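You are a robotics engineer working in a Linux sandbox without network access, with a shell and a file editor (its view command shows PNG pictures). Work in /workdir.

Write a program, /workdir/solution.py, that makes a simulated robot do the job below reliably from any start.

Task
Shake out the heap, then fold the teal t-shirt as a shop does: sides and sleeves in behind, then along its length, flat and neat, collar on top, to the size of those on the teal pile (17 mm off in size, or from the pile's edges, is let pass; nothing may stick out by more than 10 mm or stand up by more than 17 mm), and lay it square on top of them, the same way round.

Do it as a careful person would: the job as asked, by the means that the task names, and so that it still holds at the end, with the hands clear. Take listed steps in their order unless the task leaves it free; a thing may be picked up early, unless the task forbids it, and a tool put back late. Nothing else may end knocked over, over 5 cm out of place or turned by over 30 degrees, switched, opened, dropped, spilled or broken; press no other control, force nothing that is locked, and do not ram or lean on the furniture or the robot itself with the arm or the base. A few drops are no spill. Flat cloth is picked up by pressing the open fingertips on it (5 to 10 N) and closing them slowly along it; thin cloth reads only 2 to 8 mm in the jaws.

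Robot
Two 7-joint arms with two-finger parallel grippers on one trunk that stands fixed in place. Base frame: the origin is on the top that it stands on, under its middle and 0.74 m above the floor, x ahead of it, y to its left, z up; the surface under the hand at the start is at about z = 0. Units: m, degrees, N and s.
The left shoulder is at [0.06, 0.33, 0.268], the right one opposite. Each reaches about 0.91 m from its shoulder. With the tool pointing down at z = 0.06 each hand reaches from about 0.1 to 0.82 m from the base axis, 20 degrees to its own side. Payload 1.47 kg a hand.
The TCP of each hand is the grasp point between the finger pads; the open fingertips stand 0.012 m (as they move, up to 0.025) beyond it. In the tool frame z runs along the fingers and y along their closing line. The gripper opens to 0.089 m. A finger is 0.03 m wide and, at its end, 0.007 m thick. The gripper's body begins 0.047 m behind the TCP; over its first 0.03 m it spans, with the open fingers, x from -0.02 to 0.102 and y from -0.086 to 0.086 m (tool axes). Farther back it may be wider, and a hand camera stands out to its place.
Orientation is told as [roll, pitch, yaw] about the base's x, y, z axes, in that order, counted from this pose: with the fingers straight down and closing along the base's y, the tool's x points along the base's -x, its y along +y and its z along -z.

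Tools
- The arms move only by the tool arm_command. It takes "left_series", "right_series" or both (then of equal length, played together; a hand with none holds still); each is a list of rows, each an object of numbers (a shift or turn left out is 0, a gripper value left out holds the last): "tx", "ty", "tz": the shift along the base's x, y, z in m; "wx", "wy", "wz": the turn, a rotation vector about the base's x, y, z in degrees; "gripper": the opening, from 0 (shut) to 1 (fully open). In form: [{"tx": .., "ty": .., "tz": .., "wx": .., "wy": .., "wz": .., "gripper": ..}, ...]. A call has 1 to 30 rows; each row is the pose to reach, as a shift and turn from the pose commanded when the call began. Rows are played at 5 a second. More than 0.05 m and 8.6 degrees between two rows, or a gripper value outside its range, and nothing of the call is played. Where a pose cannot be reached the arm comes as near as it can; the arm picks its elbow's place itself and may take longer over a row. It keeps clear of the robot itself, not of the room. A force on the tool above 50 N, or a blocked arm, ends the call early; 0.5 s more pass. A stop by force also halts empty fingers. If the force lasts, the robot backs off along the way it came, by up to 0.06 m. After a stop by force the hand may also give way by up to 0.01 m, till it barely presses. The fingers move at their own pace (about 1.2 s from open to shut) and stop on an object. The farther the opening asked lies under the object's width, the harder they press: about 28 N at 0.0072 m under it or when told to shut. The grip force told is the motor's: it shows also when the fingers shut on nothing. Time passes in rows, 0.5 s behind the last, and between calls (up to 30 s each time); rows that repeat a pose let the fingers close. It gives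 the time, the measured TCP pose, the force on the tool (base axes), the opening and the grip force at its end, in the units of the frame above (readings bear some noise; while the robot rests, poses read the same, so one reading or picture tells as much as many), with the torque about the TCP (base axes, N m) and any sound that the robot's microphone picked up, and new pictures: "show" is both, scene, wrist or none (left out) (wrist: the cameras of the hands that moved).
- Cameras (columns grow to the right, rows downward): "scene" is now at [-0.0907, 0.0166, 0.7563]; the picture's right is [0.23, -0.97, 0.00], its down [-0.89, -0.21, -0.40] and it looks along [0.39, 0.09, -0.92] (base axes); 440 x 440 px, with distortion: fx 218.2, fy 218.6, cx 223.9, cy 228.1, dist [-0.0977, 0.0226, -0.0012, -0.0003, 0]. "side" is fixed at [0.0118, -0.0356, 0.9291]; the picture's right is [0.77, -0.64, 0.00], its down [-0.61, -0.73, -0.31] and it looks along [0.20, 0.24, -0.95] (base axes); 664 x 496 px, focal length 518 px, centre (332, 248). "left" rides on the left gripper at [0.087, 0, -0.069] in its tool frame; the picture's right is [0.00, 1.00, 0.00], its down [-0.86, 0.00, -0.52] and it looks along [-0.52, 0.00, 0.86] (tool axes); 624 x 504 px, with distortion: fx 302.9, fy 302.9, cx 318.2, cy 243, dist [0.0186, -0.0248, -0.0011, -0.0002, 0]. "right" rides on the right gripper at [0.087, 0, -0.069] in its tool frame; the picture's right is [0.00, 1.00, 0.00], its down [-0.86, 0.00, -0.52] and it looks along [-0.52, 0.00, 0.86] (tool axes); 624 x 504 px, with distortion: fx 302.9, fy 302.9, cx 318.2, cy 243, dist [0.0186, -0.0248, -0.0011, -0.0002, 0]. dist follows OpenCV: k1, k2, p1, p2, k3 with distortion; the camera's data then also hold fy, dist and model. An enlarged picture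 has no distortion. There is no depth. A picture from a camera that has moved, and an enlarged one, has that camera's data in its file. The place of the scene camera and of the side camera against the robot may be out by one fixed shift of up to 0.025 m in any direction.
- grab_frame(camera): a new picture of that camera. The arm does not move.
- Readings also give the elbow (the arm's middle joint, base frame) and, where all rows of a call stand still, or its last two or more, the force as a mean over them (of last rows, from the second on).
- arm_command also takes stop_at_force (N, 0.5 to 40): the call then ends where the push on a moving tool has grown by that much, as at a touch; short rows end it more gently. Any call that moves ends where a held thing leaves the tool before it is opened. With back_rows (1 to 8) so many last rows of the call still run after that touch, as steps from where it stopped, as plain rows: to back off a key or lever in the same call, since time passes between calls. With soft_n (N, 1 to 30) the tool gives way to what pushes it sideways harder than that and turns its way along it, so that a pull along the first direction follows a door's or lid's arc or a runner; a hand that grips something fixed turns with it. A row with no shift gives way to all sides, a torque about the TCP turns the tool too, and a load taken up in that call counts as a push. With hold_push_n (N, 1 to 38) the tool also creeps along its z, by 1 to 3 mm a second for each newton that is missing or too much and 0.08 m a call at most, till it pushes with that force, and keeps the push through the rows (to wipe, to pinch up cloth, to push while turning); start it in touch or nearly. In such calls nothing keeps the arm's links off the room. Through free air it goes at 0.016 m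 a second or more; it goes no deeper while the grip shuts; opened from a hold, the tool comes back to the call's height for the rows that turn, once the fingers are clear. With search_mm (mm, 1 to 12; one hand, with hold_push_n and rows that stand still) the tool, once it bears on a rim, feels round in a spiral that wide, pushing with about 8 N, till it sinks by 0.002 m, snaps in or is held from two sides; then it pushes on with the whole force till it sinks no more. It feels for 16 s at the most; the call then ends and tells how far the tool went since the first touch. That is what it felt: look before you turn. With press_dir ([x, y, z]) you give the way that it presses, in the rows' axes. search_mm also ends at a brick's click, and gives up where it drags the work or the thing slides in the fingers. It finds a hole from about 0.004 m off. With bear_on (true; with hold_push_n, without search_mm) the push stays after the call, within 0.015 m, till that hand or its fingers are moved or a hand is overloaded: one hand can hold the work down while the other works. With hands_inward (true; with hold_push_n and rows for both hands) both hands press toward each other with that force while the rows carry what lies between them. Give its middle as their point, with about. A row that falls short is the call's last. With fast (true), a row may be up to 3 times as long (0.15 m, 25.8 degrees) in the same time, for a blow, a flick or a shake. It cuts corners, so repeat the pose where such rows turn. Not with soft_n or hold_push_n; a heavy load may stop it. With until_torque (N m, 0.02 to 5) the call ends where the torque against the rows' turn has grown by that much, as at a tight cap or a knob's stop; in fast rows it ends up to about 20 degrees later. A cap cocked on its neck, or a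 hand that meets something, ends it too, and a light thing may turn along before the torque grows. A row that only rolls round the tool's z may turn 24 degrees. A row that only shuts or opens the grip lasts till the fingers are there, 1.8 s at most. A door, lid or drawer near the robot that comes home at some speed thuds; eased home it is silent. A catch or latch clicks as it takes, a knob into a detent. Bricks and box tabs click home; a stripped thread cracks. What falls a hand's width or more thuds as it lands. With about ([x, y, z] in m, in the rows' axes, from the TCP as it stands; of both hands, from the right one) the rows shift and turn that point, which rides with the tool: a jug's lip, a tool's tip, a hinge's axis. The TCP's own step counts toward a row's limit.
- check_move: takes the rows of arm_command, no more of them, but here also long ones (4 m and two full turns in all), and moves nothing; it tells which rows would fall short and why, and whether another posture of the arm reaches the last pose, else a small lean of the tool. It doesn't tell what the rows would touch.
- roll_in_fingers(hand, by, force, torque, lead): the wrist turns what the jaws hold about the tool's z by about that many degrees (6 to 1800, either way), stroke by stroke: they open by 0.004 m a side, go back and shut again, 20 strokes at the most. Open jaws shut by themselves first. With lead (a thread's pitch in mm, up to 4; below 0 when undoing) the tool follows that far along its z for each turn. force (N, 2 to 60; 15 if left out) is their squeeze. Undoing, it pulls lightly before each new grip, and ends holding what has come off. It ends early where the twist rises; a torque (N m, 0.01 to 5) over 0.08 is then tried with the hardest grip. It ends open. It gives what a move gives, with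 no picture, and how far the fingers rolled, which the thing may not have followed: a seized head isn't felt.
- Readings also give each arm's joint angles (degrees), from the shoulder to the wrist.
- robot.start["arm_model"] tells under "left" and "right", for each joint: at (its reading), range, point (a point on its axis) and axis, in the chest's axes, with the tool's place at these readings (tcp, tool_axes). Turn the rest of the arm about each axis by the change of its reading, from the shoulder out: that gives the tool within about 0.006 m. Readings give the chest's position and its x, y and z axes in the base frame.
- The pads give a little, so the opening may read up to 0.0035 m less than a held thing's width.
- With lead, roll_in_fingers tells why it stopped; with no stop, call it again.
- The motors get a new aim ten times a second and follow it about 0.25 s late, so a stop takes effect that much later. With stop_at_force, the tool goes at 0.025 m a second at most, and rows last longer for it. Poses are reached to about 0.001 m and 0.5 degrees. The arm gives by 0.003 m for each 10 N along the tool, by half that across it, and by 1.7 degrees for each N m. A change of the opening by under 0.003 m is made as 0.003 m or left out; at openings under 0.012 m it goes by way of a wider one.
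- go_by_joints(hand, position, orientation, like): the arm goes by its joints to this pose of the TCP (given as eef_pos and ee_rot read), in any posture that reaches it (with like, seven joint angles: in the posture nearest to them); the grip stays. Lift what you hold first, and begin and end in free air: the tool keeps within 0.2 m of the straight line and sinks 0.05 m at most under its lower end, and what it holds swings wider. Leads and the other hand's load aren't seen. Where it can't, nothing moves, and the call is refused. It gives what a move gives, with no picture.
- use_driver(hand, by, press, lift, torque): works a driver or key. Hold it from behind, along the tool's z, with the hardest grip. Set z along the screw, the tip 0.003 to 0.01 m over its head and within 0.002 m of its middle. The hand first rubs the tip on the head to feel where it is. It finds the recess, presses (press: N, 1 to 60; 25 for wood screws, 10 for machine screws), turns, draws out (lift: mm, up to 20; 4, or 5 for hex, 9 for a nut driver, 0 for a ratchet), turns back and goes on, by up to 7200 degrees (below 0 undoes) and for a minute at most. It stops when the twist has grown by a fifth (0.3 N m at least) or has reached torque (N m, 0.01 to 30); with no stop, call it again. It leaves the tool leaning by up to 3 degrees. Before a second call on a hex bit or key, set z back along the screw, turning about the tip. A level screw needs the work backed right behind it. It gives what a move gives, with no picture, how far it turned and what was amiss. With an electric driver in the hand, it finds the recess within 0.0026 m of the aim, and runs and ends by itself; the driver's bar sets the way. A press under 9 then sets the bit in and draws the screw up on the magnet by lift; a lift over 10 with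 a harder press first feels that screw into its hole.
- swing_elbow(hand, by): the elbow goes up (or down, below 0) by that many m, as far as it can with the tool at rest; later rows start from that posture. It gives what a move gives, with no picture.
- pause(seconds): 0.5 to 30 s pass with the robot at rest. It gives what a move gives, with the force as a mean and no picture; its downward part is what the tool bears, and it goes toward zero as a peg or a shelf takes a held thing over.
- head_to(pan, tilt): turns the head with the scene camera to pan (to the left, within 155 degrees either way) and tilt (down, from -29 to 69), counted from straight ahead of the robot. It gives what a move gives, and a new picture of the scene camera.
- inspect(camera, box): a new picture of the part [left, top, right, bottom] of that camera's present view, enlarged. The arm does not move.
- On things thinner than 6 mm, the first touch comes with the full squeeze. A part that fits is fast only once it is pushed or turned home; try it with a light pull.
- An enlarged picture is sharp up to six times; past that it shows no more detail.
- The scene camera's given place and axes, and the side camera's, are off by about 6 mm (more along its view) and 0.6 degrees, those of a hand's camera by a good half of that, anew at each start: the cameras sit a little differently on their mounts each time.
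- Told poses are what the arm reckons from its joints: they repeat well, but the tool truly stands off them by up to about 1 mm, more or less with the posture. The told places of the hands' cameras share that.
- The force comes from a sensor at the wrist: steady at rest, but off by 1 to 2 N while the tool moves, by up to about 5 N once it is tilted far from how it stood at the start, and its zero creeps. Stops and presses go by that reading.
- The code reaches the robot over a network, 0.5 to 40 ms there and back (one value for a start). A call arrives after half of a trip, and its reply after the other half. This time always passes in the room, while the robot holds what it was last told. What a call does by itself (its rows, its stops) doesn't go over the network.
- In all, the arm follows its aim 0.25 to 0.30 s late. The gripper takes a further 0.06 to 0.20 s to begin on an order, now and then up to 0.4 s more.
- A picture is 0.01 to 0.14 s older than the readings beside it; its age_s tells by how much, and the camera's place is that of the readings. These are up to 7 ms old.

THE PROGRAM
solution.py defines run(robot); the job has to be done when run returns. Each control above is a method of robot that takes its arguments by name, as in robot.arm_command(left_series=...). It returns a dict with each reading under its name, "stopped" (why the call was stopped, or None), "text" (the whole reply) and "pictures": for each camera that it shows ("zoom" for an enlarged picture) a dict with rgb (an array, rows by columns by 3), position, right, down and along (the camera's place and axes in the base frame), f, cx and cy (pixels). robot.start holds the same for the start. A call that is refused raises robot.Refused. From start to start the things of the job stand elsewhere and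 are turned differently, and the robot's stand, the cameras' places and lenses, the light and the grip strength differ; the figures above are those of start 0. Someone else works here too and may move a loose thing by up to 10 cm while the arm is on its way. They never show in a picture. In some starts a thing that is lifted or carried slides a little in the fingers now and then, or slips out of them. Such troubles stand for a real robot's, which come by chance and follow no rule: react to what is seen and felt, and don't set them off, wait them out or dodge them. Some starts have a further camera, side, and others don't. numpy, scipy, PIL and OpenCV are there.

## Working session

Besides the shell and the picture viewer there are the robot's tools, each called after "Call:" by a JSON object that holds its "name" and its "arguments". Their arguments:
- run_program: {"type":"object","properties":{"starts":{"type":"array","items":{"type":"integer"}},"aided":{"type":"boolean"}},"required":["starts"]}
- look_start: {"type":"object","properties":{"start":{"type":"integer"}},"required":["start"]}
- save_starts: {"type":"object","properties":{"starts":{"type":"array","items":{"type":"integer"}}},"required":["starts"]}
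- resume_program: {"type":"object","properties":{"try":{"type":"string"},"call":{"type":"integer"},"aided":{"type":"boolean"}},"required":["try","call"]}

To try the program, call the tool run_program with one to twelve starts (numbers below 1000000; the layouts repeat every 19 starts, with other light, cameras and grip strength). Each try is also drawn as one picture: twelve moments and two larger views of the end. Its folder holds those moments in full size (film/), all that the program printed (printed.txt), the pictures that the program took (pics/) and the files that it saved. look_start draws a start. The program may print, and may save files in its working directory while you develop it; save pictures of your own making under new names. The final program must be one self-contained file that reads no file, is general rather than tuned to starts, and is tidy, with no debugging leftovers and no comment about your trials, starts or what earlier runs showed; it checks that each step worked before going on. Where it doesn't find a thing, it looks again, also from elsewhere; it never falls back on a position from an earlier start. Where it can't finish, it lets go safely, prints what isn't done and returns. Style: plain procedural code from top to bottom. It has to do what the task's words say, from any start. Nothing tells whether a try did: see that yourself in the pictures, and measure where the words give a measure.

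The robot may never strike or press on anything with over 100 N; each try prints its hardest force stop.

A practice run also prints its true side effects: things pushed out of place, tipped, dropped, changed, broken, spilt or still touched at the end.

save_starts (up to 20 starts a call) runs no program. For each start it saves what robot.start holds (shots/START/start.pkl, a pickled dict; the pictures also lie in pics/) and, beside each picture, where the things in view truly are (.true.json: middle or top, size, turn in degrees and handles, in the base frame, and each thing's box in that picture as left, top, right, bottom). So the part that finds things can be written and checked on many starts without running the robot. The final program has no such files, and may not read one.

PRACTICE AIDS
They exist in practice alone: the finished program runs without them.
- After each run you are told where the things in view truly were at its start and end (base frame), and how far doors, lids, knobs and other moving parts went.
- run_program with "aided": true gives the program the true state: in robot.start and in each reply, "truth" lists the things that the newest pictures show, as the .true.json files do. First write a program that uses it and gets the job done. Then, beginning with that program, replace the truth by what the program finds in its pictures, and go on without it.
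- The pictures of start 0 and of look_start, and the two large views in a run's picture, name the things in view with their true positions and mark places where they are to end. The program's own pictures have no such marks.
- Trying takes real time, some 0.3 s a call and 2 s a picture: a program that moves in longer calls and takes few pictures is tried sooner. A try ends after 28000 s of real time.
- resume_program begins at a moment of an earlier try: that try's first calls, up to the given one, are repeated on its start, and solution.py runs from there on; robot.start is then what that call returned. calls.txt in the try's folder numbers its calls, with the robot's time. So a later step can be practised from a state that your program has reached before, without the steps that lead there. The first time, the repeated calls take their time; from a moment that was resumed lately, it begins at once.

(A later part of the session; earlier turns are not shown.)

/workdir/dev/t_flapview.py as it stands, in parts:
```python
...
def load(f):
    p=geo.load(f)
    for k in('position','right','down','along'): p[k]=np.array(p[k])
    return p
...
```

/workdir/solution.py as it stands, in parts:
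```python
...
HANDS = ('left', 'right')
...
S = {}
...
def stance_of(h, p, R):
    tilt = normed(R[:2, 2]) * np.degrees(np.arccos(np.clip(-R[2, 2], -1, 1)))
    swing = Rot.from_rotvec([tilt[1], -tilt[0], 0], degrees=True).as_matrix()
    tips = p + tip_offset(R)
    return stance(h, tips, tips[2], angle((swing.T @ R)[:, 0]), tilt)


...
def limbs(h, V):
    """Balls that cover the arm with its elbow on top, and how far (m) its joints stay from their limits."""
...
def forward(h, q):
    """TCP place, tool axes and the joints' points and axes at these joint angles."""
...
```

```bash
cd /workdir && sed -n 381,724p src/d_job.py; cat src/t.py; cat src/x_debug.py; cat /tmp/ik.py
```

```text
    centre, _ = shaking_place()
    options = []
    for shift, swing, half in itertools.product(grid([0, 0], 0.06, 0.06).reshape(-1, 2), (0, -12, 12), (0.2, 0.17)):
        line = centre + shift
        u = unit(angle(line - [0.06, 0.0]) + swing)
        clear = clearance(line + np.outer([-half, 0, half], u)).min()
        reach = max(norm(line + half * u - base) for base in BASE.values())
        options.append((min(clear - 0.04, 0) - 0.2 * max(reach, 0.72) - 0.05 * abs(line[1]) + 0.2 * half - 2e-4 * abs(swing), line, u, half))
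    best = None
    for bound, line, u, half in sorted(options, key=lambda option: -option[0])[:10]:
        for order in (HANDS, HANDS[::-1]):
            if best is None or bound + 0.016 > best[0]:
                legs = setting_down(line, u, order, half)
                room = room_along(legs)
                if best is None or bound + room > best[0]:
                    room = min(room, reach_ends([(line + half * u, -u), (line - half * u, u)], [order[::-1]])[0], 0.016)
                    best = (bound + room, legs, u, order, room) if best is None or bound + room > best[0] else best
    _, legs, u, order, room = best
    log('change hands: room', round(room, 3), order, {h: np.round(V, 2).tolist() for h, V in legs[-1].items()}, S['last']['time'])  #dbg
    glide(robot, *legs[1:])
    tips = [S['aim'][h][:2] for h in order]
    past_slips(robot, dict(S['aim'], gap=0.025, rows=3), {h: raised(V, 0.06) for h, V in S['aim'].items()})
    S['shirt'], S['seen'] = np.vstack([ring(p, r) for p, r in zip(tips + [np.mean(tips, 0)], (0.04, 0.04, 0.17))]), None
    _, o = see_shirt(robot, 'turned')
    ends = [end_of(o, o[np.argmax(o @ (side * u) - norm(o - tip))], middle(o)) for tip, side in zip(tips, (1, -1))]
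    if not pinch_ends(robot, ends, [order[::-1]], 0.0):
        raise Spoilt('the sleeves are out of reach')


def spread(robot):
    """Holds the shirt up by its sleeves, shakes it and lays it face down."""
    take_heap(robot)
    for attempt in range(3):
        half, cams = hold_up(robot)
        centre, ahead = shaking_place()
        if front_shows(turn_head(robot, np.r_[centre, HIGH - 0.15]), centre, ahead, HIGH) == (S['sign'] < 0) or attempt == 2:
            break
        change_hands(robot)
    centre, e = S['place']
    cams = [cam + wrap(angle(S['sign'] * e) - angle(ahead)) for cam in cams]
    glide(robot, *holding([(centre + s * e, height) for s, height in BY_SLEEVES], S['sign'] * e, half, cams), step=0.049)
    tell('laid')  #dbg
    grip(robot, HANDS, 0.03)
    S['shirt'], S['seen'], S['e'] = footprint(centre + 0.04 * e, e) + np.outer(FOOTPRINT[:, 1] * (FOOTPRINT[:, 0] > 0) * 0.2, left_of(e)), None, e


def lay_by_hem(robot):
    """Lifts the shirt by the corners of its hem, so that the collar falls open, and lays it out."""
    pic, o = see_shirt(robot, 'first')
    sign = S['sign']
    across = sign * left_of(S['e'])
    corners = [o[(o @ (side * 0.8 * across - S['e'])).argmax()] for side in (1, -1)]
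    across = normed(corners[0] - corners[1])
    inward = -sign * left_of(across)
    log('hem', round(norm(corners[0] - corners[1]), 3), np.round(corners, 3).tolist(), 'area', round(area(o), 4))  #dbg
    if abs(norm(corners[0] - corners[1]) - BODY_WIDTH) > 0.05:
        raise Spoilt('the hem does not lie open')
    spots = [corner + P['hem_in'] * inward - side * 0.02 * across for corner, side in zip(corners, (1, -1))]
    room, ways = share_out([np.array([[*q, 0.002, angle(across), 0, 0]]) for q in spots], orders=[HANDS], spins=[(0.0, 15.0, -15.0)] * 2)
    log('hem room', round(room, 3), {h: np.round(V[0], 3).tolist() for h, V in ways.items()})  #dbg
    if room < 0:
        raise Spoilt('the hem is out of reach')
    pinch(robot, {h: V[0] for h, V in ways.items()}, {h: inward for h in HANDS}, 0.026, push=5.5)
    centre, e = S['place']
    half = norm(spots[0] - spots[1]) / 2
    cams = [S['aim'][h][3] + wrap(angle(e) - angle(inward)) for h in HANDS]
    glide(robot, {h: raised(V, 0.03) for h, V in S['aim'].items()},
          *holding([(centre + s * e, z) for s, z in BY_HEM], sign * e, half + P['taut'], cams, P['speed']), step=0.049)
    tell('laid')  #dbg
    clear = {h: V - np.r_[0.015 * e, 0, 0, 0, 0] for h, V in S['aim'].items()}
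    glide(robot, dict(S['aim'], gap=0.02, rows=3), dict(clear, rows=2), {h: raised(V, 0.05) for h, V in clear.items()})
    S['shirt'], S['seen'], S['e'] = footprint(centre, e), None, e


# ---------------------------------------------------------------- folding
def arc(fold, count, rise, scoop, tip):
    """Stances that take an edge over. The fingers lean toward the way they go at first, and trail at the end."""
    p, q, along, z = fold
    k = np.linspace(0, 1, count)[:, None]
    u, r = normed(q - p), norm(q - p) / 2
    return np.c_[p + u * r * (1 - np.cos(np.pi * k)), 0.001 + (z - 0.001) * k + rise * r * np.sin(np.pi * k),
                 np.full(count, angle(along)), u * (scoop - (scoop + tip) * k)]


def turn_over(robot, folds, gap=0.03, push=7.0, rise=0.45, scoop=0.0, tip=0.0, wipe=0.025, spins=NO_SPINS):
    """Takes one or two edges over, each (from, to, the edge's direction, height to let go at). Tells whether there was room."""
    ways = [arc(fold, 5, rise, scoop, tip) for fold in folds]
    room, ways = share_out([np.vstack([V, V[-1] + np.r_[wipe * normed(V[-1, :2] - V[0, :2]), 0, 0, 0, 0]]) for V in ways], spins=spins)
    log('turn over: room', round(room, 3), {h: (np.round(V[0], 3).tolist(), np.round(V[-1], 3).tolist()) for h, V in ways.items()})  #dbg
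    if room < 0.002 * len(folds):
        return False
    onward = {h: normed(q - p) for h, (p, q, _, _) in zip(ways, folds)}
    pinch(robot, {h: V[0] for h, V in ways.items()}, onward, gap, push)
    count = int(max(norm(q - p) for p, q, _, _ in folds) / 0.02) + 4
    rows = {h: np.c_[arc(fold, count, rise, 0, 0)[:, :3], np.linspace(V[0, 3:], V[-1, 3:], count)] for fold, (h, V) in zip(folds, ways.items())}
    legs = [{h: V[i] for h, V in rows.items()} for i in range(1, count)]
    past_slips(robot, *legs)
    tell('over', list(ways))  #dbg
    end = {h: raised(V[-1], 0.01 * np.sin(np.radians(tip))) for h, V in rows.items()}
    wiped = {h: V + np.r_[wipe * onward[h], 0, 0, 0, 0] for h, V in end.items()}
    glide(robot, dict(end, gap=0.02, rows=3), dict(wiped, rows=2), {h: raised(V, 0.05) for h, V in wiped.items()})
    return True


def fold_side(robot, o, m, e, out, line):
    """Folds all that lies farther out than a line along the body onto the back."""
    def over(s, t, z, onward=0.0):
        return m + s * e + t * out, m + (s + onward) * e + (2 * line - t) * out, e, z
    for attempt in range(4):
        s, t = (o - m) @ e, (o - m) @ out
        log('side', round(line, 3), np.round([extent(o, m + k * e, out) - line for k in (0.02, 0.07, 0.13, 0.2, 0.26, 0.32, 0.36)], 3), round(t.max() - line, 3))  #dbg
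        if t.max() < line + 0.035:
            return o
        k = np.argmax(t - 0.3 * np.abs(s - 0.32) * (attempt == 0))
        near = norm(o - o[k]) < 0.02
        sleeve = s[near].mean(), t[near].mean() - P['side_in']
        corner = 0.02 - extent(o, m + (t[s < 0.05].max() - 0.025) * out, -e)
        both = [over(*sleeve, 0.012), over(corner, extent(o, m + corner * e, out) - 0.006, 0.008)]
        if attempt or P['one'] or not turn_over(robot, both, spins=CORNER_SPINS, **P['side']):
            if not turn_over(robot, [over(*sleeve, 0.012, P['slant'] * 2 * (sleeve[1] - line) * (attempt == 0))], **P['side']):
                raise Spoilt('a side is out of reach')
        _, o = see_shirt(robot, 'side', z=0.004)
    raise Spoilt('a side stays out')


def fold_sides(robot):
    pic, o = see_shirt(robot, 'open')
    m, e, width = body_frame(o, S['e'])
    d = left_of(e)
    lengths = [extent(o, m + side * 0.09 * d, e) for side in (1, -1)]
    sleeves = [((o - m) @ (side * d)).max() for side in (1, -1)]
    log('open', round(angle(e)), np.round(m, 3), 'width', round(width, 3), 'lengths', np.round(lengths, 3), round(((o - m) @ e).max(), 3), 'sleeves', np.round(sleeves, 3), 'area', round(area(o), 4))  #dbg
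    if abs(width - BODY_WIDTH) > 0.025 or min(lengths) < SHOULDER_LENGTH - 0.05:
        raise Spoilt('the shirt does not lie open')
    if sum(map(area, printed(pic, o, 0.003))) > 0.002:
        raise Spoilt('the shirt lies face up')
    target = S['pile']['width']
    o = fold_side(robot, o, m, e, d, target / 2)
    folded = np.mean([extent(o, m + s * e, d) for s in (0.03, 0.12, 0.22, 0.3, 0.35)])
    fold_side(robot, o, m, e, -d, target / 2 + np.clip(target / 2 - folded, -0.008, 0.008))
    S['e'] = e


def fold_length(robot):
    _, o = see_shirt(robot, 'strip', z=0.004)
    e = unit(straightest(o, angle(S['e']), 15, both=False))
    d = left_of(e)
    c = middle(o)
    c = c + np.mean([extent(o, c + s * e, d) - extent(o, c + s * e, -d) for s in (-0.15, -0.05, 0.05, 0.14)]) / 2 * d
    widths = [extent(o, c + s * e, d) + extent(o, c + s * e, -d) for s in (-0.17, -0.08, 0.0, 0.08, 0.15)]
    top = ((o - c) @ e).max()
    log('strip widths', np.round(widths, 3), 'length', round(top + extent(o, c, -e, 0.07), 3))  #dbg
    if np.abs(np.array(widths) - S['pile']['width']).max() > 0.06 or top + extent(o, c, -e, 0.07) < BODY_LENGTH - 0.06:
        raise Spoilt('the sides are not folded in evenly')
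    line = top - S['pile']['length']
    def over(t):
        s = 0.004 - extent(o, c + t * d, -e, 0.015)
        return c + s * e + t * d, c + (2 * line - s - P['len_c']) * e + t * d, d, 0.016
    if not (not P['one_len'] and turn_over(robot, [over(0.068), over(-0.068)], **P['len']) or turn_over(robot, [over(0.0)], **P['len'])):
        raise Spoilt('the hem is out of reach')
    S['shirt'], S['e'] = widened(o[(o - c) @ e > line], 0.02), e


# ---------------------------------------------------------------- onto the pile
def packet(o, e):
    """Middle of the fold, direction to the collar, length and width of the folded shirt."""
    e = unit(straightest(o, angle(e), 25))
    d, c = left_of(e), middle(o)
    c = c - (extent(o, c, -e, 0.06) - 0.04) * e
    sides = extent(o, c, d, 0.025), extent(o, c, -d, 0.025)
    fold = c - 0.04 * e + (sides[0] - sides[1]) / 2 * d
    return fold, e, ((o - fold) @ e).max(), np.ptp(o @ d)


# Share of the way to the pile and height as the folded shirt is lifted; way along the pile and height as it is laid; both in its own lengths.
LIFT = np.array([(0, 0), (0, 0.2), (0.02, 0.6), (0.12, 0.95), (0.33, 1.22), (0.66, 1.3)])
LAY = np.array([(1.0, 1.15), (1, 1), (0.8, 0.8), (0.62, 0.6), (0.45, 0.42), (0.3, 0.27), (0.15, 0.12), (0, 0)])


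def carrying_way(fold, e, length, centre, up, rough=False):
    """The room and both hands' stances for lifting the folded shirt by its fold and laying it, collar first, on a pile."""
    start = np.r_[fold + P['c_in'] * e, 0.001, angle(e), 0, 0]
    end = np.r_[centre - (length / 2 - P['bite']) * up, S['pile']['top'] + P['c_z'], angle(e) + wrap(angle(-up) - angle(e)), 0, 0]
    options = []
    for tip in (0, 15, 30) if up[0] < 0 else (0,):
        lay = end + np.c_[LAY[:, :1] * (length - 0.01) * up, LAY[:, 1] * (length - 0.015), np.zeros(len(LAY)),
                          np.maximum(tip, np.clip(1.15 - 1.3 * LAY[:, :1], 0, 1) * P['tip']) * up]
        lift = start + LIFT[:, :1] * (lay[0] - start)
        lift[:, 2] = start[2] + LIFT[:, 1] * length
        way = np.vstack([lift, lay])[[0, 3, 6, 10, 13] if rough else slice(None)]
        half = P['c_half'] + P['c_taut'] * (way[:, 2:3] > 0.01)
        ways = [way + np.c_[side * S['sign'] * half * unit(way[:, 3] + 90), np.tile([0, 90.0, 0, 0], (len(way), 1))] for side in (1, -1)]
        room, ways = share_out(ways, keep=12 if rough else 30, orders=[HANDS], leans=STEADY_LEAN if rough else SLOW_LEAN)
        options.append((room - 1e-4 * tip, room, ways))
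    return max(options, key=lambda option: option[0])[1:]


def slide(centre, heading, goal, turn, count):
    """Places and headings of a thing that slides on an arc to a goal while it turns evenly."""
    f = np.linspace(0, 1, count)
    turn = np.asarray(turn, float)[..., None] + 1e-3
    chord = (goal - centre) @ [1, 1j]
    way = (np.exp(1j * np.radians(turn) * f) - 1) / (np.exp(1j * np.radians(turn)) - 1) * chord[..., None]
    return centre + np.stack([way.real, way.imag], -1), heading + turn * f


RIM = np.array([(a, b) for a in (-0.5, -0.25, 0, 0.25, 0.5) for b in (-0.5, -0.25, 0, 0.25, 0.5) if 0.5 in (abs(a), abs(b))])


def sliding_room(centres, headings, shirt):
    """The least room that the pile has on ways over the table, beside the folded shirt's middle."""
    up = unit(headings)[..., None, :]
    rim = centres[..., None, :] + RIM[:, :1] * S['pile']['length'] * up + RIM[:, 1:] * S['pile']['width'] * left_of(up)
    return np.minimum(obstacles(rim) + 0.02, norm(rim - shirt) - 0.15).min(-1)


def dragging_way(centres, headings):
    """The room, the hand and its stances for sliding the pile, with the open fingers pressed on its middle."""
    room, ways = share_out([np.c_[centres, np.full(len(centres), 0.02), headings + 90, np.zeros((len(centres), 2))]], leans=STEADY_LEAN)
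    return room, *ways.popitem()


def landing(fold, e, length):
    """The nearest place, and the turn, at which both hands can lay the shirt on the pile."""
    centre, heading = S['pile']['centre'], angle(S['pile']['up'])
    best = carrying_way(fold, e, length, centre, unit(heading))[0] + 0.012, centre, 0.0
    if best[0] > 0.016:
        return best[1:]
    places = grid(centre, 0.4, 0.02).reshape(-1, 2)
    places = places[(on_table(places) > 0.11) & (np.max([norm(places - base) for base in BASE.values()], 0) < 0.8)]
    turns = np.arange(-60.0, 61.0, 10.0)
    places, turns = np.repeat(places, len(turns), 0), np.tile(turns, len(places))
    rooms = sliding_room(*slide(centre, heading, places, turns, 7), fold + length / 2 * e)
    near = norm(places + length / 2 * unit(heading + turns) - BASE['right'])
    free = (rooms.min(1) > min(rooms[0, 0] - 0.003, 0.015)) & (rooms[:, -1] > 0.015)
    reach = np.array([norm(places + k * length / 2 * unit(heading + turns) - base) for k in (1, -1) for base in BASE.values()])
    free &= (reach.max(0) < 0.8) & (reach.min(0) > 0.17)
    efforts = 0.06 * norm(places - centre) + 1.5e-4 * np.abs(turns)
    for k in np.flatnonzero(free)[np.argsort(efforts[free])]:
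        if 0.02 - efforts[k] < best[0]:
            break
        score = min(carrying_way(fold, e, length, places[k], unit(heading + turns[k]), True)[0], 0.02) - efforts[k]
        if score > best[0] and dragging_way(*slide(centre, heading, places[k], turns[k], 5))[0] > 0.005:
            best = score, places[k], turns[k]
    return best[1:]


def drag_pile(robot, goal, turn, top):
    """Presses the open fingers on the middle of the pile and slides it to a goal."""
    room, h, way = dragging_way(*slide(S['pile']['centre'], angle(S['pile']['up']), goal, turn, 9))
    log('drag', h, round(room, 3), np.round(way[0], 3).tolist(), np.round(way[-1], 3).tolist())  #dbg
    way[:, 2] = top - 0.008
    travel(robot, {h: raised(way[0], HOVER), OTHER[h]: resting(OTHER[h])}, FULL)
    zero = force(h)[2]
    for _ in range(9):
        glide(robot, {h: way[0], 'rows': 2})
        felt = force(h)[2] - zero
        log('   z', round(way[0, 2], 4), round(felt, 1))  #dbg
        if felt > P['drag'] - 2:
            break
        way[:, 2] -= min((P['drag'] - felt) * 0.0006, 0.008)
    glide(robot, *[{h: V} for V in way[1:]], step=0.025)
    log('   F', force(h))  #dbg
    past_slips(robot, {h: raised(way[-1], 0.08)})
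    S['pile'].update(centre=goal, up=unit(angle(S['pile']['up']) + turn))


def carry(robot):
    """Lifts the folded shirt by its fold and lays it on the pile, collar first, which turns it face up."""
    _, o = see_shirt(robot, 'packet', z=0.012)
    fold, e, length, width = packet(o, S['e'])
    log('packet', round(length, 3), round(width, 3), 'fill', round(area(o) / length / width, 3), round(angle(e), 1))  #dbg
    if abs(length - S['pile']['length']) > 0.05 or abs(width - S['pile']['width']) > 0.06:
        raise Spoilt('the folded shirt is not of the pile\'s size')
    relief(robot, middle(o), 0.0, 0.07, 'packet')  #dbg
    S['pile'] = find_pile(robot, [S['pile']['centre']], on_table(ROOM) > 0.08)
    goal, turn = landing(fold, e, length)
    log('landing', np.round(goal, 3), turn, S['last']['time'])  #dbg
    if norm(goal - S['pile']['centre']) > 0 or turn:
        S.setdefault('home', dict(S['pile']))
        drag_pile(robot, goal, turn, S['pile']['top'])
        S['pile'] = find_pile(robot, [goal], on_table(ROOM) > 0.08)
    up = S['pile']['up']
    room, ways = carrying_way(fold, e, length, S['pile']['centre'], up)
    log('carry', round(room, 3), {h: (np.round(V[0], 3).tolist(), np.round(V[-1], 3).tolist()) for h, V in ways.items()})  #dbg
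    legs = [dict(zip(ways, pair)) for pair in zip(*ways.values())]
    pinch(robot, legs[0], {h: e for h in HANDS}, P['cgap'], push=P['cpush'], least=0.003)
    glide(robot, *legs[1:-len(LAY)], step=0.035, turn=7.0)
    closeup(robot, 'left', 'hang')  #dbg
    past_slips(robot, *legs[-len(LAY):], step=0.03)
    tell('down')  #dbg
    closeup(robot, 'right', 'down')  #dbg
    end = {h: raised(V, 0.015 * np.sin(np.radians(V[4:] @ up))) for h, V in legs[-1].items()}
    clear = {h: V + np.r_[-P['cwipe'] * up, 0.002, 0, 0, 0] for h, V in end.items()}
    past_slips(robot, dict(end, gap=0.03, rows=4), dict(clear, rows=3), {h: V + np.r_[-0.005 * up, 0.07, 0, 0, 0] for h, V in clear.items()})
    S['packet'] = length, width


def put_back(robot):
    if 'home' in S:
        drag_pile(robot, S['home']['centre'], wrap(angle(S['home']['up']) - angle(S['pile']['up'])), S['pile']['top'] + 0.02)
        relief(robot, S['pile']['centre'], S['pile']['top'], S['pile']['top'] + 0.07, 'patted')


def pat(robot, points, z):
    """Presses the cloth down at these places."""
    h = min(HANDS, key=lambda h: norm(points - BASE[h]).max())
    legs = []
    for p in points:
        V = postures(h, np.array([[p[0], p[1], z, angle(p - BASE[h]), 0, 0]]), 1)[0][0][0]
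        legs += [{h: raised(V, 0.06)}, {h: raised(V, 0.02)}, {h: V, 'rows': 2}, {h: raised(V, 0.06)}]
    travel(robot, {h: raised(legs[0][h], 0.02)}, 0.02)
    past_slips(robot, *legs)


def neaten(robot):
    pile = S['pile']
    up, d = pile['up'], left_of(pile['up'])
    pics, G, H = relief(robot, pile['centre'], pile['top'], pile['top'] + 0.07, 'piled')
    pat(robot, np.array([pile['centre'] + a * up + b * k * d for a, k in ((0.065, 1), (0.0, -1), (-0.07, 1)) for b in (-0.055, 0, 0.055)]), pile['top'] + 0.004)
    pics, G, H = relief(robot, pile['centre'], pile['top'], pile['top'] + 0.07, 'patted')


def work(robot):
    S.update(aim={}, model=robot.start['arm_model'], chest=robot.start['chest position'], edges=[], seen=None)
    take_reading(robot.start, HANDS)
    survey(robot)
    S['place'] = work_place()
    steps = [spread, lay_by_hem, fold_sides, fold_length, carry, neaten, put_back]
    k = failures = 0
    while k < len(steps) and failures < P['tries']:
        try:
            log('==', steps[k].__name__, S['last']['time'])  #dbg
            steps[k](robot)
            k += 1
        except (Halt, Spoilt) as why:
            log('!!', type(why).__name__, str(why)[:80])  #dbg
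            failures += 1
            S['seen'] = None
            if isinstance(why, Halt):
                let_go(robot)
            else:
                k = 0
    travel(robot, {h: resting(h) for h in HANDS}, FULL)


P = dict(tries=1, hem_in=0.014, taut=0.008, speed=0.04, side=dict(gap=0.03), side_in=0.004, slant=0.14, one=False, one_len=False,
         len=dict(gap=0.036, scoop=6, rise=0.6), len_c=0.035, bite=0.013, tip=0, cgap=0.05, cwipe=0.025, cpush=6.5, c_in=0.002, c_z=0.01,
         c_half=0.075, c_taut=0.003, drag=20)


def vary(k):
    P.update({11: dict(tip=20), 3: dict(cgap=0.04), 16: dict(drag=16)}.get(k, {}))


import time, traceback


def log(*a):
    with open('log.txt', 'a') as f:
        print(*a, file=f)


def remark(r):
    keys = ('time', 'left_', 'right_', 'chest', 'head pan', 'pictures')
    x = ' / '.join(l for l in r['text'].split('\n') if not l.startswith(keys) and 'joints allow' not in l and 'so far' not in l)
    if x:
        log('   >>', r['time'], x[:300], [(r[h + '_elbow'], r[h + '_eef_pos']) for h in HANDS] if r['stopped'] else '')


def tell(tag, hands=HANDS):
    r = S['last']
    log(tag, 't', r['time'], *[
        f"| {h[0]} {np.round(r[h+'_eef_pos'],3).tolist()} F{r[h+'_wrist_force'][2]} gap {r[h+'_finger_gap']} q{[int(a) for a in r[h+'_joint angles']]}" for h in hands])


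def truth(r):
    for t in r.get('truth', []) or []:
        if t['name'].startswith('folded') and t['centre'][2] > 0.02:
            log('    truth pile', t['centre'], t['yaw'])
        if t['name'] == 'teal t-shirt':
            log('    truth', {k: v for k, v in t.items() if k not in ('name', 'box', 'own_corners')})


def save(name, im):
    S['n'] = S.get('n', 0) + 1
    cv2.imwrite('m%02d_%s.png' % (S['n'], name), np.clip(im, 0, 255).astype('u1'))


def upright(im):
    return np.ascontiguousarray(np.swapaxes(im, 0, 1)[::-1, ::-1])


def keep(name, pic, o, z):
    G = grid(middle(o), 0.15, 0.001) if name == 'packet' else grid(middle(o), 0.3, 0.002)
    save(name, upright(sample(pic, pic['rgb'], G, z)[..., ::-1]))


def keep_relief(name, pics, G, H, low):
    rgb = sample(pics[0], pics[0]['rgb'], G, low + 0.02)
    col = cv2.applyColorMap(np.clip((H - low) / 0.05 * 255, 0, 255).astype('u1'), cv2.COLORMAP_JET)
    found = patches(sample(pics[0], tealness(pics[0]), G, low + 0.015) > 0.06, G)
    if found:
        inside = filled(found[0], G)
        col[~inside] //= 4
        core = ~grown(~inside, 21)
        log('relief', name, 'median %.3f p95 %.3f p99.5 %.3f' % tuple(np.percentile(H[core] - low, [50, 95, 99.5])))
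    if name in ('piled', 'patted'):
        p = S['pile']
        box = [p['centre'] + a * p['length'] / 2 * p['up'] + b * p['width'] / 2 * left_of(p['up']) for a, b in ((1, 1), (1, -1), (-1, -1), (-1, 1))]
        cv2.polylines(rgb, [np.round((np.array(box) - G[0, 0]) / 0.001).astype(np.int32)], True, (255, 0, 0), 1)
    save('r' + name, np.hstack([upright(rgb[..., ::-1])[20:-20, 20:-20], upright(col)[20:-20, 20:-20]]))


def closeup(robot, h, name):
    pic = robot.grab_frame(camera=h)['pictures'][h]
    save(name, pic['rgb'][60:440, 60:560, ::-1])


STARTS = {0: 0.3728, 1: 0.3552, 2: 0.3408, 3: 0.3995, 4: 0.3771, 5: 0.3693, 6: 0.4629, 7: 0.3525, 8: 0.3837, 9: 0.3892, 10: 0.3426, 11: 0.3935, 12: 0.3476, 13: 0.4137, 14: 0.477, 15: 0.4228, 16: 0.4168, 17: 0.3526, 18: 0.3707}


def which(robot):
    x = robot.start['left_eef_pos'][0]
    return min(STARTS, key=lambda k: abs(STARTS[k] - x))


def run(robot):
    try:
        vary(which(robot))
        work(robot)
        tell('end')
    except Exception:
        log(traceback.format_exc())
import numpy as np, pickle, sys
g={}; exec(open('/workdir/solution.py').read(),g); globals().update(g)
def emul(h,q,way,W,k0=0,n=8):
    q=np.array(q,float)
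    for a,b in zip(way,way[1:]):
        for V in np.linspace(a,b,n+1)[1:]:
            p,R=tool_pose(V)
            for _ in range(2):
                t,Q,pts,ax=forward(h,q)
                miss=np.r_[p-t,0.3*Rot.from_matrix(R@Q.T).as_rotvec()]
                J=np.r_[np.cross(ax,t-pts).T,0.3*ax.T]
                JW=J*W
                q+=np.degrees(W*(JW.T@np.linalg.solve(JW@JW.T+1e-6*np.eye(6),miss)))
    return q
for k in (0,1):
    D=pickle.load(open(f'/workdir/runs/025_start{k}/ik.pkl','rb')); S['model']=D['model']; S['chest']=D['chest']
    err=[]
    for d in D['data']:
        q=emul(d['h'],d['q0'],d['way'],np.ones(7))
        E=forward(d['h'],q)[2][3]
        err.append(norm(E-d['E']))
        if len(err)<14: print(np.round(d['q0']).astype(int),np.round(d['q1']).astype(int),np.round(q).astype(int),round(err[-1],3))
    print(np.round(np.sort(err),3))
```

```bash
cd /workdir && cat > /tmp/j.py <<'EOF'
import numpy as np, pickle, sys
g={}; exec(open('/workdir/solution.py').read(),g); globals().update(g)
st=pickle.load(open('/workdir/shots/0/start.pkl','rb'))
S['model']=st['arm_model']; S['chest']=st['chest position']; S['edges']=[]
np.set_printoptions(precision=3,suppress=True)
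print(st['arm_model']['left']['range'])
for h in HANDS:
    q=[0,20,0,100,0,80,0]
    t,R,pts,ax=forward(h,q)
    print(t,'\n',pts,'\n',ax)
    print(limbs(h,stance_of(h,t,R))[0][7:])
EOF
python3 /tmp/j.py; cat dev/fake.py; cat src/t_ik.py; cat runs/025_start0/log.txt | head -40
```

```text
[[-175.0, 175.0], [-116.0, 118.0], [-175.0, 175.0], [-3.0, 181.0], [-175.0, 175.0], [-95.0, 178.0], [-175.0, 175.0]]
[0.532 0.33  0.163] 
 [[0.06  0.33  0.268]
 [0.06  0.33  0.268]
 [0.16  0.33  0.543]
 [0.209 0.33  0.525]
 [0.545 0.33  0.421]
 [0.545 0.33  0.421]
 [0.583 0.33  0.304]] 
 [[ 0.     0.    -1.   ]
 [ 0.     1.     0.   ]
 [-0.342  0.    -0.94 ]
 [ 0.     1.     0.   ]
 [-0.866  0.     0.5  ]
 [ 0.     1.    -0.   ]
 [ 0.342 -0.     0.94 ]]
[[0.545 0.33  0.421]
 [0.467 0.33  0.466]
 [0.389 0.33  0.511]
 [0.311 0.33  0.556]
 [0.209 0.33  0.526]
 [0.162 0.33  0.443]
 [0.114 0.33  0.361]
 [0.06  0.33  0.268]
 [0.06  0.33  0.158]
 [0.06  0.33  0.058]]
[ 0.532 -0.33   0.163] 
 [[ 0.06  -0.33   0.268]
 [ 0.06  -0.33   0.268]
 [ 0.16  -0.33   0.543]
 [ 0.209 -0.33   0.525]
 [ 0.545 -0.33   0.421]
 [ 0.545 -0.33   0.421]
 [ 0.583 -0.33   0.304]] 
 [[ 0.     0.     1.   ]
 [-0.     1.     0.   ]
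 [ 0.342 -0.     0.94 ]
 [-0.     1.     0.   ]
 [ 0.866  0.    -0.5  ]
 [-0.     1.     0.   ]
 [-0.342  0.    -0.94 ]]
[[ 0.545 -0.33   0.421]
 [ 0.467 -0.33   0.466]
 [ 0.389 -0.33   0.511]
 [ 0.311 -0.33   0.556]
 [ 0.209 -0.33   0.526]
 [ 0.162 -0.33   0.443]
 [ 0.114 -0.33   0.361]
 [ 0.06  -0.33   0.268]
 [ 0.06  -0.33   0.158]
 [ 0.06  -0.33   0.058]]
"""Stand-in robot with a flat painted world: catches Python errors and shows the planned room for each step."""
import pickle, json, glob, numpy as np, os, sys, cv2, time
from scipy.spatial.transform import Rotation as Rot
sys.path.insert(0,'/workdir/dev'); import geo
DOWN=np.diag([-1.,1,-1]); CELL=0.002; O=np.array([-0.5,-0.7]); N=900
W=np.stack(np.meshgrid(O[0]+CELL*np.arange(N),O[1]+CELL*np.arange(N)),-1)
def poly(P): return cv2.fillPoly(np.zeros((N,N),'u1'),[np.round((np.array(P)-O)/CELL).astype('i4')],1)>0
NOISE=cv2.GaussianBlur(np.random.RandomState(0).randn(N,N).astype('f4'),(0,0),0.8)*0.1+1
PILE=cv2.imread('/workdir/runs/017_start12/m02_rpile.png')[:,:321,::-1]
class Fake:
    class Refused(Exception): pass
    def __init__(s,k,g):
        s.g=g; s.start=pickle.load(open(f'/workdir/shots/{k}/start.pkl','rb')); s.r=dict(s.start); s.t=0; s.lines=[]; s.calls=0
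        for f in glob.glob(f'/workdir/shots/{k}/pics/*.true.json'):
            d=json.load(open(f)); d=d if isinstance(d,list) else d['things']
            for t in d:
                if t['name']=='teal t-shirt': s.tee=t
                if t['name'].startswith('folded') and t['centre'][2]>.02: s.pile=t
        if not hasattr(s,'pile'): s.pile=dict(centre=[0.12,0.52],yaw=-100)
        a,b=np.array(s.tee['own_corners'])[2:,:2]; s.line(a,b,0.02); s.ontop=None
    def line(s,a,b,x=0):
        u=(b-a)/np.linalg.norm(b-a); d=np.array([-u[1],u[0]]); a=a-x*u; b=b+x*u; m=(a+b)/2
        s.mask=poly([a+.02*d,m+.08*d,b+.02*d,b-.02*d,m-.08*d,a-.02*d])
    def shirt(s,m,e,flap):
        d=np.array([-e[1],e[0]])
        H=[(0,.16),(.26,.162),(.25,.215 if flap else .195),(.33,.25 if flap else .205)]+([] if flap else [(.387,.13),(.432,.05),(.415,0.01)])
        s.mask=poly([m+a*e+b*d for a,b in H]+[m+a*e-b*d for a,b in H[::-1]])
        s.lines=[(m+.228*e+k*.05*d,m+.287*e+k*.16*d) for k in(1,-1)] if flap else []
    def fold(s,p,q):
        u=(q-p)/np.linalg.norm(q-p); c=(p+q)/2; t=(W-c)@u
        M=((W-2*t[...,None]*u-O)/CELL).astype('f4')
        s.mask=(t>0)&(s.mask|(cv2.remap(s.mask.astype('u1'),M[...,0],M[...,1],cv2.INTER_NEAREST)>0))
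    def rep(s):
        s.calls+=1; s.r=dict(s.r,time=round(s.t,1),text='',stopped=None)
        for h in('left','right'):
            V=s.g['stance_of'](h,*s.pose(h)); s.r[h+'_elbow']=s.g['limbs'](h,V)[0][11]
        return s.r
    def pose(s,h): return np.array(s.r[h+'_eef_pos']),Rot.from_euler('xyz',s.r[h+'_ee_rot'],degrees=True).as_matrix()@DOWN
    def arm_command(s,fast=False,**kw):
        s.r=dict(s.r); g=s.g; path={}
        for h in('left','right'):
            rows=kw.get(h+'_series'); p,R0=s.pose(h)
            if not rows: path[h]=g['stance_of'](h,p,R0)[None]; continue
            assert len(rows)<=30
            a=np.array([[r.get(k,0) for k in('tx','ty','tz','wx','wy','wz')] for r in rows]); b=np.vstack([np.zeros(6),a]); m=3 if fast else 1
            assert np.linalg.norm(np.diff(b[:,:3],axis=0),axis=1).max()<=0.05*m,('step',np.linalg.norm(np.diff(b[:,:3],axis=0),axis=1).max())
            R=Rot.from_rotvec(b[:,3:],degrees=True); assert np.degrees((R[1:]*R[:-1].inv()).magnitude()).max()<=8.6*m,'turn'
            path[h]=np.array([g['stance_of'](h,p+a[i,:3],R[i+1].as_matrix()@R0) for i in range(len(a))])
            s.r[h+'_eef_pos']=list(p+a[-1,:3])
            s.r[h+'_ee_rot']=list((R[-1]*Rot.from_euler('xyz',s.r[h+'_ee_rot'],degrees=True)).as_euler('xyz',degrees=True))
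            for r in rows:
                if 'gripper' in r: s.r[h+'_finger_gap']=max(r['gripper']*.089,.0035 if s.ontop is None else .005)
            n=len(rows)
        room=[g['slack'](h,path[h]).min() for h in path]+[g['apart'](*(g['limbs'](h,path[h])[0] for h in path)).min()]
        if min(room)<0.003: g['log']('      ROOM',np.round(room,3),s.t,[f.name for f in __import__('traceback').extract_stack()[-7:-2]])
        v=np.subtract(s.r['left_eef_pos'],s.r['right_eef_pos']); T=max(np.linalg.norm(v)-.45,0)*100*(s.r['left_finger_gap']<.01)*(s.r['right_finger_gap']<.01)
        for h,k in(('left',-1),('right',1)):
            s.r[h+'_wrist_force']=k*T*v/np.linalg.norm(v)+[0,0,max(0,(.032 if s.ontop and s.r[h+'_finger_gap']>.08 else .005)-path[h][-1,2])*1800]
        if s.r['left_finger_gap']<.01 or s.r['right_finger_gap']<.01: s.held={h:path[h][-1] for h in path if s.r[h+'_finger_gap']<.01}
        s.t+=n*.2+.5
        return s.rep()
    def go_by_joints(s,hand,position,orientation,like=None):
        s.r=dict(s.r); s.r[hand+'_eef_pos']=position; s.r[hand+'_ee_rot']=orientation; s.t+=3; return s.rep()
    def grab_frame(s,camera):
        g=s.g; p,R=s.pose(camera); A=g['CAMERA_AXES']@R.T; eye=p+R@g['CAMERA']
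        v,u=np.indices((504,624)); ray=((u-318)/303)[...,None]*A[0]+((v-243)/303)[...,None]*A[1]+A[2]
        def at(z): return eye[:2]+ray[...,:2]*((z-eye[2])/np.minimum(ray[...,2],-1e-3))[...,None]
        def look(im,z): M=((at(z)-O)/CELL).astype('f4'); return cv2.remap(im.astype('f4'),M[...,0],M[...,1],cv2.INTER_LINEAR)
        tex=np.where(s.mask[...,None],[50,95,110],[160,125,85]).astype('u1')
        for a,b in s.lines: cv2.line(tex,*[tuple(map(int,np.round((x-O)/CELL))) for x in(a,b)],(35,70,80),1)
        rgb=look(tex*NOISE[...,None],0.003)
        up=g['unit'](s.pile['yaw']+90); Q=at(.036)-s.pile['centre'][:2]; a,b=Q@up,Q@g['left_of'](up)
        pile=cv2.remap(PILE,(166-b*1050).astype('f4'),(158-a*1020).astype('f4'),cv2.INTER_LINEAR)
        rgb=np.where(((abs(a)<.11)&(abs(b)<.09))[...,None],pile,rgb)
        return dict(pictures={camera:dict(rgb=rgb.clip(0,255).astype('u1'),position=eye,right=A[0],down=A[1],along=A[2],f=303.,cx=318.,cy=243.)})
    def head_to(s,**k): return dict(s.rep(),pictures=s.start['pictures'])
def main(k,sign):
    os.makedirs('/tmp/fk%d'%k,exist_ok=True); os.chdir('/tmp/fk%d'%k); os.system('rm -f *')
    g={}; exec(compile(open('/workdir/solution.py').read(),'/workdir/solution.py','exec'),g); F=Fake(k,g); old=dict(g)
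    g['vary']=lambda k:g['P'].update(v=1)
    faces=[sign<0,sign>0,sign>0]
    g['front_shows']=lambda *a:faces.pop(0)
    g['table_edges']=lambda *a:[(g['unit'](a),o,w) for a,o,w in(((0,.72,'back'),(180,.08,False),(-90,.46,'end')) if F.tee['centre'][0]<.3 else((45,1.05,'end'),(135,.41,'back'),(-135,.35,'end'),(-45,.4,False)))]
    def lay(robot):
        old['spread'](robot); e=g['S']['e']; c=sum(V[:2] for V in F.held.values())/2; F.shirt(c-.28*e,e,True); F.lines=[]
    def see(robot,name='',**k):
        if name=='turned': F.line(*[V[:2] for V in F.held.values()],0.01)
        return old['see_shirt'](robot,name,**k)
    def drag(robot,goal,turn,top):
        old['drag_pile'](robot,goal,turn,top); F.pile=dict(centre=goal,yaw=g['angle'](g['S']['pile']['up'])-90)
    def hem(robot):
        old['lay_by_hem'](robot); e=g['S']['e']; F.shirt(sum(V[:2] for V in F.held.values())/2-.02*e,e,False)
    def turn(robot,folds,**k):
        ok=old['turn_over'](robot,folds,**k)
        if ok and F.lines: F.shirt(F.m,F.e,False)
        elif ok: F.fold(*folds[0][:2])
        return ok
    def look(robot,points,height,hands=g['HANDS']):
        if len(hands)==1:
            (V,)=F.held.values(); c=g['middle'](points); F.line(V[:2],V[:2]+(c-V[:2])*1.08)
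        return old['look_from_above'](robot,points,height,hands)
    def carry(robot):
        F.ontop=True; old['carry'](robot); F.mask[:]=False
    g.update(lay_by_hem=hem,spread=lay,see_shirt=see,drag_pile=drag,turn_over=turn,look_from_above=look,carry=carry)
    t=time.process_time(); g['run'](F); print(open('log.txt').read(),'calls',F.calls,'cpu',time.process_time()-t)
if __name__=='__main__': main(int(sys.argv[1]),int(sys.argv[2]))


import pickle
P = {}


def run(robot):
    data = []
    try:
        k = which(robot)
        h = 'right' if k == 1 else 'left'
        sgn = 1 if h == 'right' else -1
        S.update(aim={}, model=robot.start['arm_model'], chest=robot.start['chest position'], seen=None)
        S['edges'] = [(unit(a), o, w) for a, o, w in (((0., .72, 'back'), (180., .08, False), (-90., .46, 'end')) if k != 1 else ((45,1.05,'end'),(135,.41,'back'),(-135,.35,'end'),(-45,.4,False)))]
        take_reading(robot.start, HANDS)
        for g in HANDS[::-1]:
            jump(robot, g, resting(g) if g == h else stance(g, BASE[g] + 0.42 * unit(-8 if g == 'right' else 40), 0.2))
        rs = np.random.RandomState(k)
        for n in range(36):
            while True:
                az = sgn * rs.uniform(-10, 50); r = rs.uniform(0.27, 0.62)
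                V = stance(h, BASE[h] + r * unit(az), rs.uniform(0.1, 0.33), az + rs.uniform(-120, 120), rs.uniform(-20, 20, 2))
                way = round_base(h, S['aim'][h], V, np.linspace(0, 1, 5))
                if slack(h, way).min() > 0.015 and apart(limbs(h, way)[0], limbs(OTHER[h], S['aim'][OTHER[h]])[0]).min() > 0.05:
                    break
            q0, t0 = S['last'][h + '_joint angles'], S['last']['time']
            glide(robot, *[{h: W} for W in way[1:]], step=0.049, turn=8.4)
            q1, t1, E = S['last'][h + '_joint angles'], S['last']['time'], np.array(S['last'][h + '_elbow'])
            data.append(dict(h=h, q0=q0, q1=q1, way=way, dt=t1 - t0, E=E))
            dev = norm(E - limbs(h, S['aim'][h])[0][11])
            log(n, [int(a) for a in q1], 'dev %.3f dt %.1f' % (dev, t1 - t0))
            if dev > 0.06:
                r = take_reading(robot.swing_elbow(hand=h, by=0.15))
                log('    swing', [int(a) for a in r[h + '_joint angles']], 'dev %.3f dt %.1f' % (norm(np.array(r[h + '_elbow']) - limbs(h, S['aim'][h])[0][11]), r['time'] - t1), 'tool %.4f' % norm(measured(h)[0] - tool_pose(S['aim'][h])[0]))
                remark(r)
    except Exception:
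        log(traceback.format_exc())
    pickle.dump(dict(data=data, model=S['model'], chest=S['chest']), open('ik.pkl', 'wb'))
0 [1, 13, 26, 95, -10, 78, 17] dev 0.023 dt 2.7
1 [-4, 15, 27, 82, -13, 73, -20] dev 0.024 dt 2.2
2 [1, 4, 25, 92, 2, 87, 43] dev 0.008 dt 2.2
3 [0, -35, 14, 138, 25, 85, 15] dev 0.056 dt 2.2
4 [1, -29, 1, 146, 22, 44, -34] dev 0.006 dt 2.2
5 [4, -28, -5, 135, 7, 73, -64] dev 0.017 dt 2.1
6 [8, -23, -9, 129, 1, 85, -86] dev 0.021 dt 1.4
7 [28, -49, 12, 145, -1, 66, -97] dev 0.070 dt 2.2
    swing [41, -48, 3, 145, -9, 67, -89] dev 0.021 dt 1.0 tool 0.0007
   >> 25.3 left hand out of reach, approached as far as the arm can: row 1 
8 [52, -3, -10, 111, 17, 68, -123] dev 0.003 dt 2.2
9 [27, -15, -15, 135, -8, 78, -12] dev 0.023 dt 4.6
10 [43, -17, -9, 130, -19, 74, -80] dev 0.016 dt 3.0
11 [27, 16, -25, 108, 21, 66, 35] dev 0.030 dt 4.5
12 [50, -53, -19, 144, -12, 75, -105] dev 0.120 dt 5.4
    swing [30, -49, -7, 144, 0, 74, -118] dev 0.041 dt 1.2 tool 0.0008
   >> 46.2 left hand out of reach, approached as far as the arm can: row 1 
13 [29, 28, 8, 86, -9, 64, 24] dev 0.013 dt 3.8
14 [32, -17, 12, 119, -13, 71, 29] dev 0.020 dt 2.3
15 [27, -2, 6, 99, -1, 88, 35] dev 0.002 dt 1.4
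16 [13, -24, -20, 132, -5, 66, -45] dev 0.048 dt 2.2
17 [3, -20, -1, 133, -8, 64, 28] dev 0.004 dt 2.2
18 [23, -3, 11, 102, -11, 92, -25] dev 0.004 dt 3.0
19 [36, 19, 10, 104, -25, 67, 121] dev 0.015 dt 3.8
20 [19, -4, 19, 124, -2, 51, -101] dev 0.008 dt 6.1
21 [17, -26, 1, 140, 24, 72, -130] dev 0.005 dt 1.4
22 [-11, -45, 40, 153, 50, 58, 62] dev 0.159 dt 6.3
    swing [21, -35, 12, 156, 27, 44, 80] dev 0.041 dt 1.3 tool 0.0007
   >> 80.0 left hand out of reach, approached as far as the arm can: row 1 
23 [19, -9, -17, 127, -11, 44, -53] dev 0.015 dt 4.0
24 [28, 0, -10, 106, 12, 73, -53] dev 0.002 dt 2.1
25 [10, -2, -21, 123, 11, 66, 37] dev 0.004 dt 3.8
26 [18, -39, -10, 142, -23, 78, 12] dev 0.046 dt 2.1
27 [54, -8, -9, 115, 4, 92, -61] dev 0.007 dt 3.8
28 [23, -14, -6, 127, -18, 68, 94] dev 0.008 dt 5.4
29 [15, 14, -12, 111, 18, 47, 94] dev 0.014 dt 2.2
30 [21, 5, 23, 122, 17, 39, -83] dev 0.011 dt 6.1
31 [1, -3, 2, 122, -3, 70, -5] dev 0.001 dt 3.9
32 [39, -40, 2, 151, 0, 59, -87] dev 0.012 dt 3.8
33 [10, -12, 20, 140, -9, 66, 8] dev 0.023 dt 3.8
```

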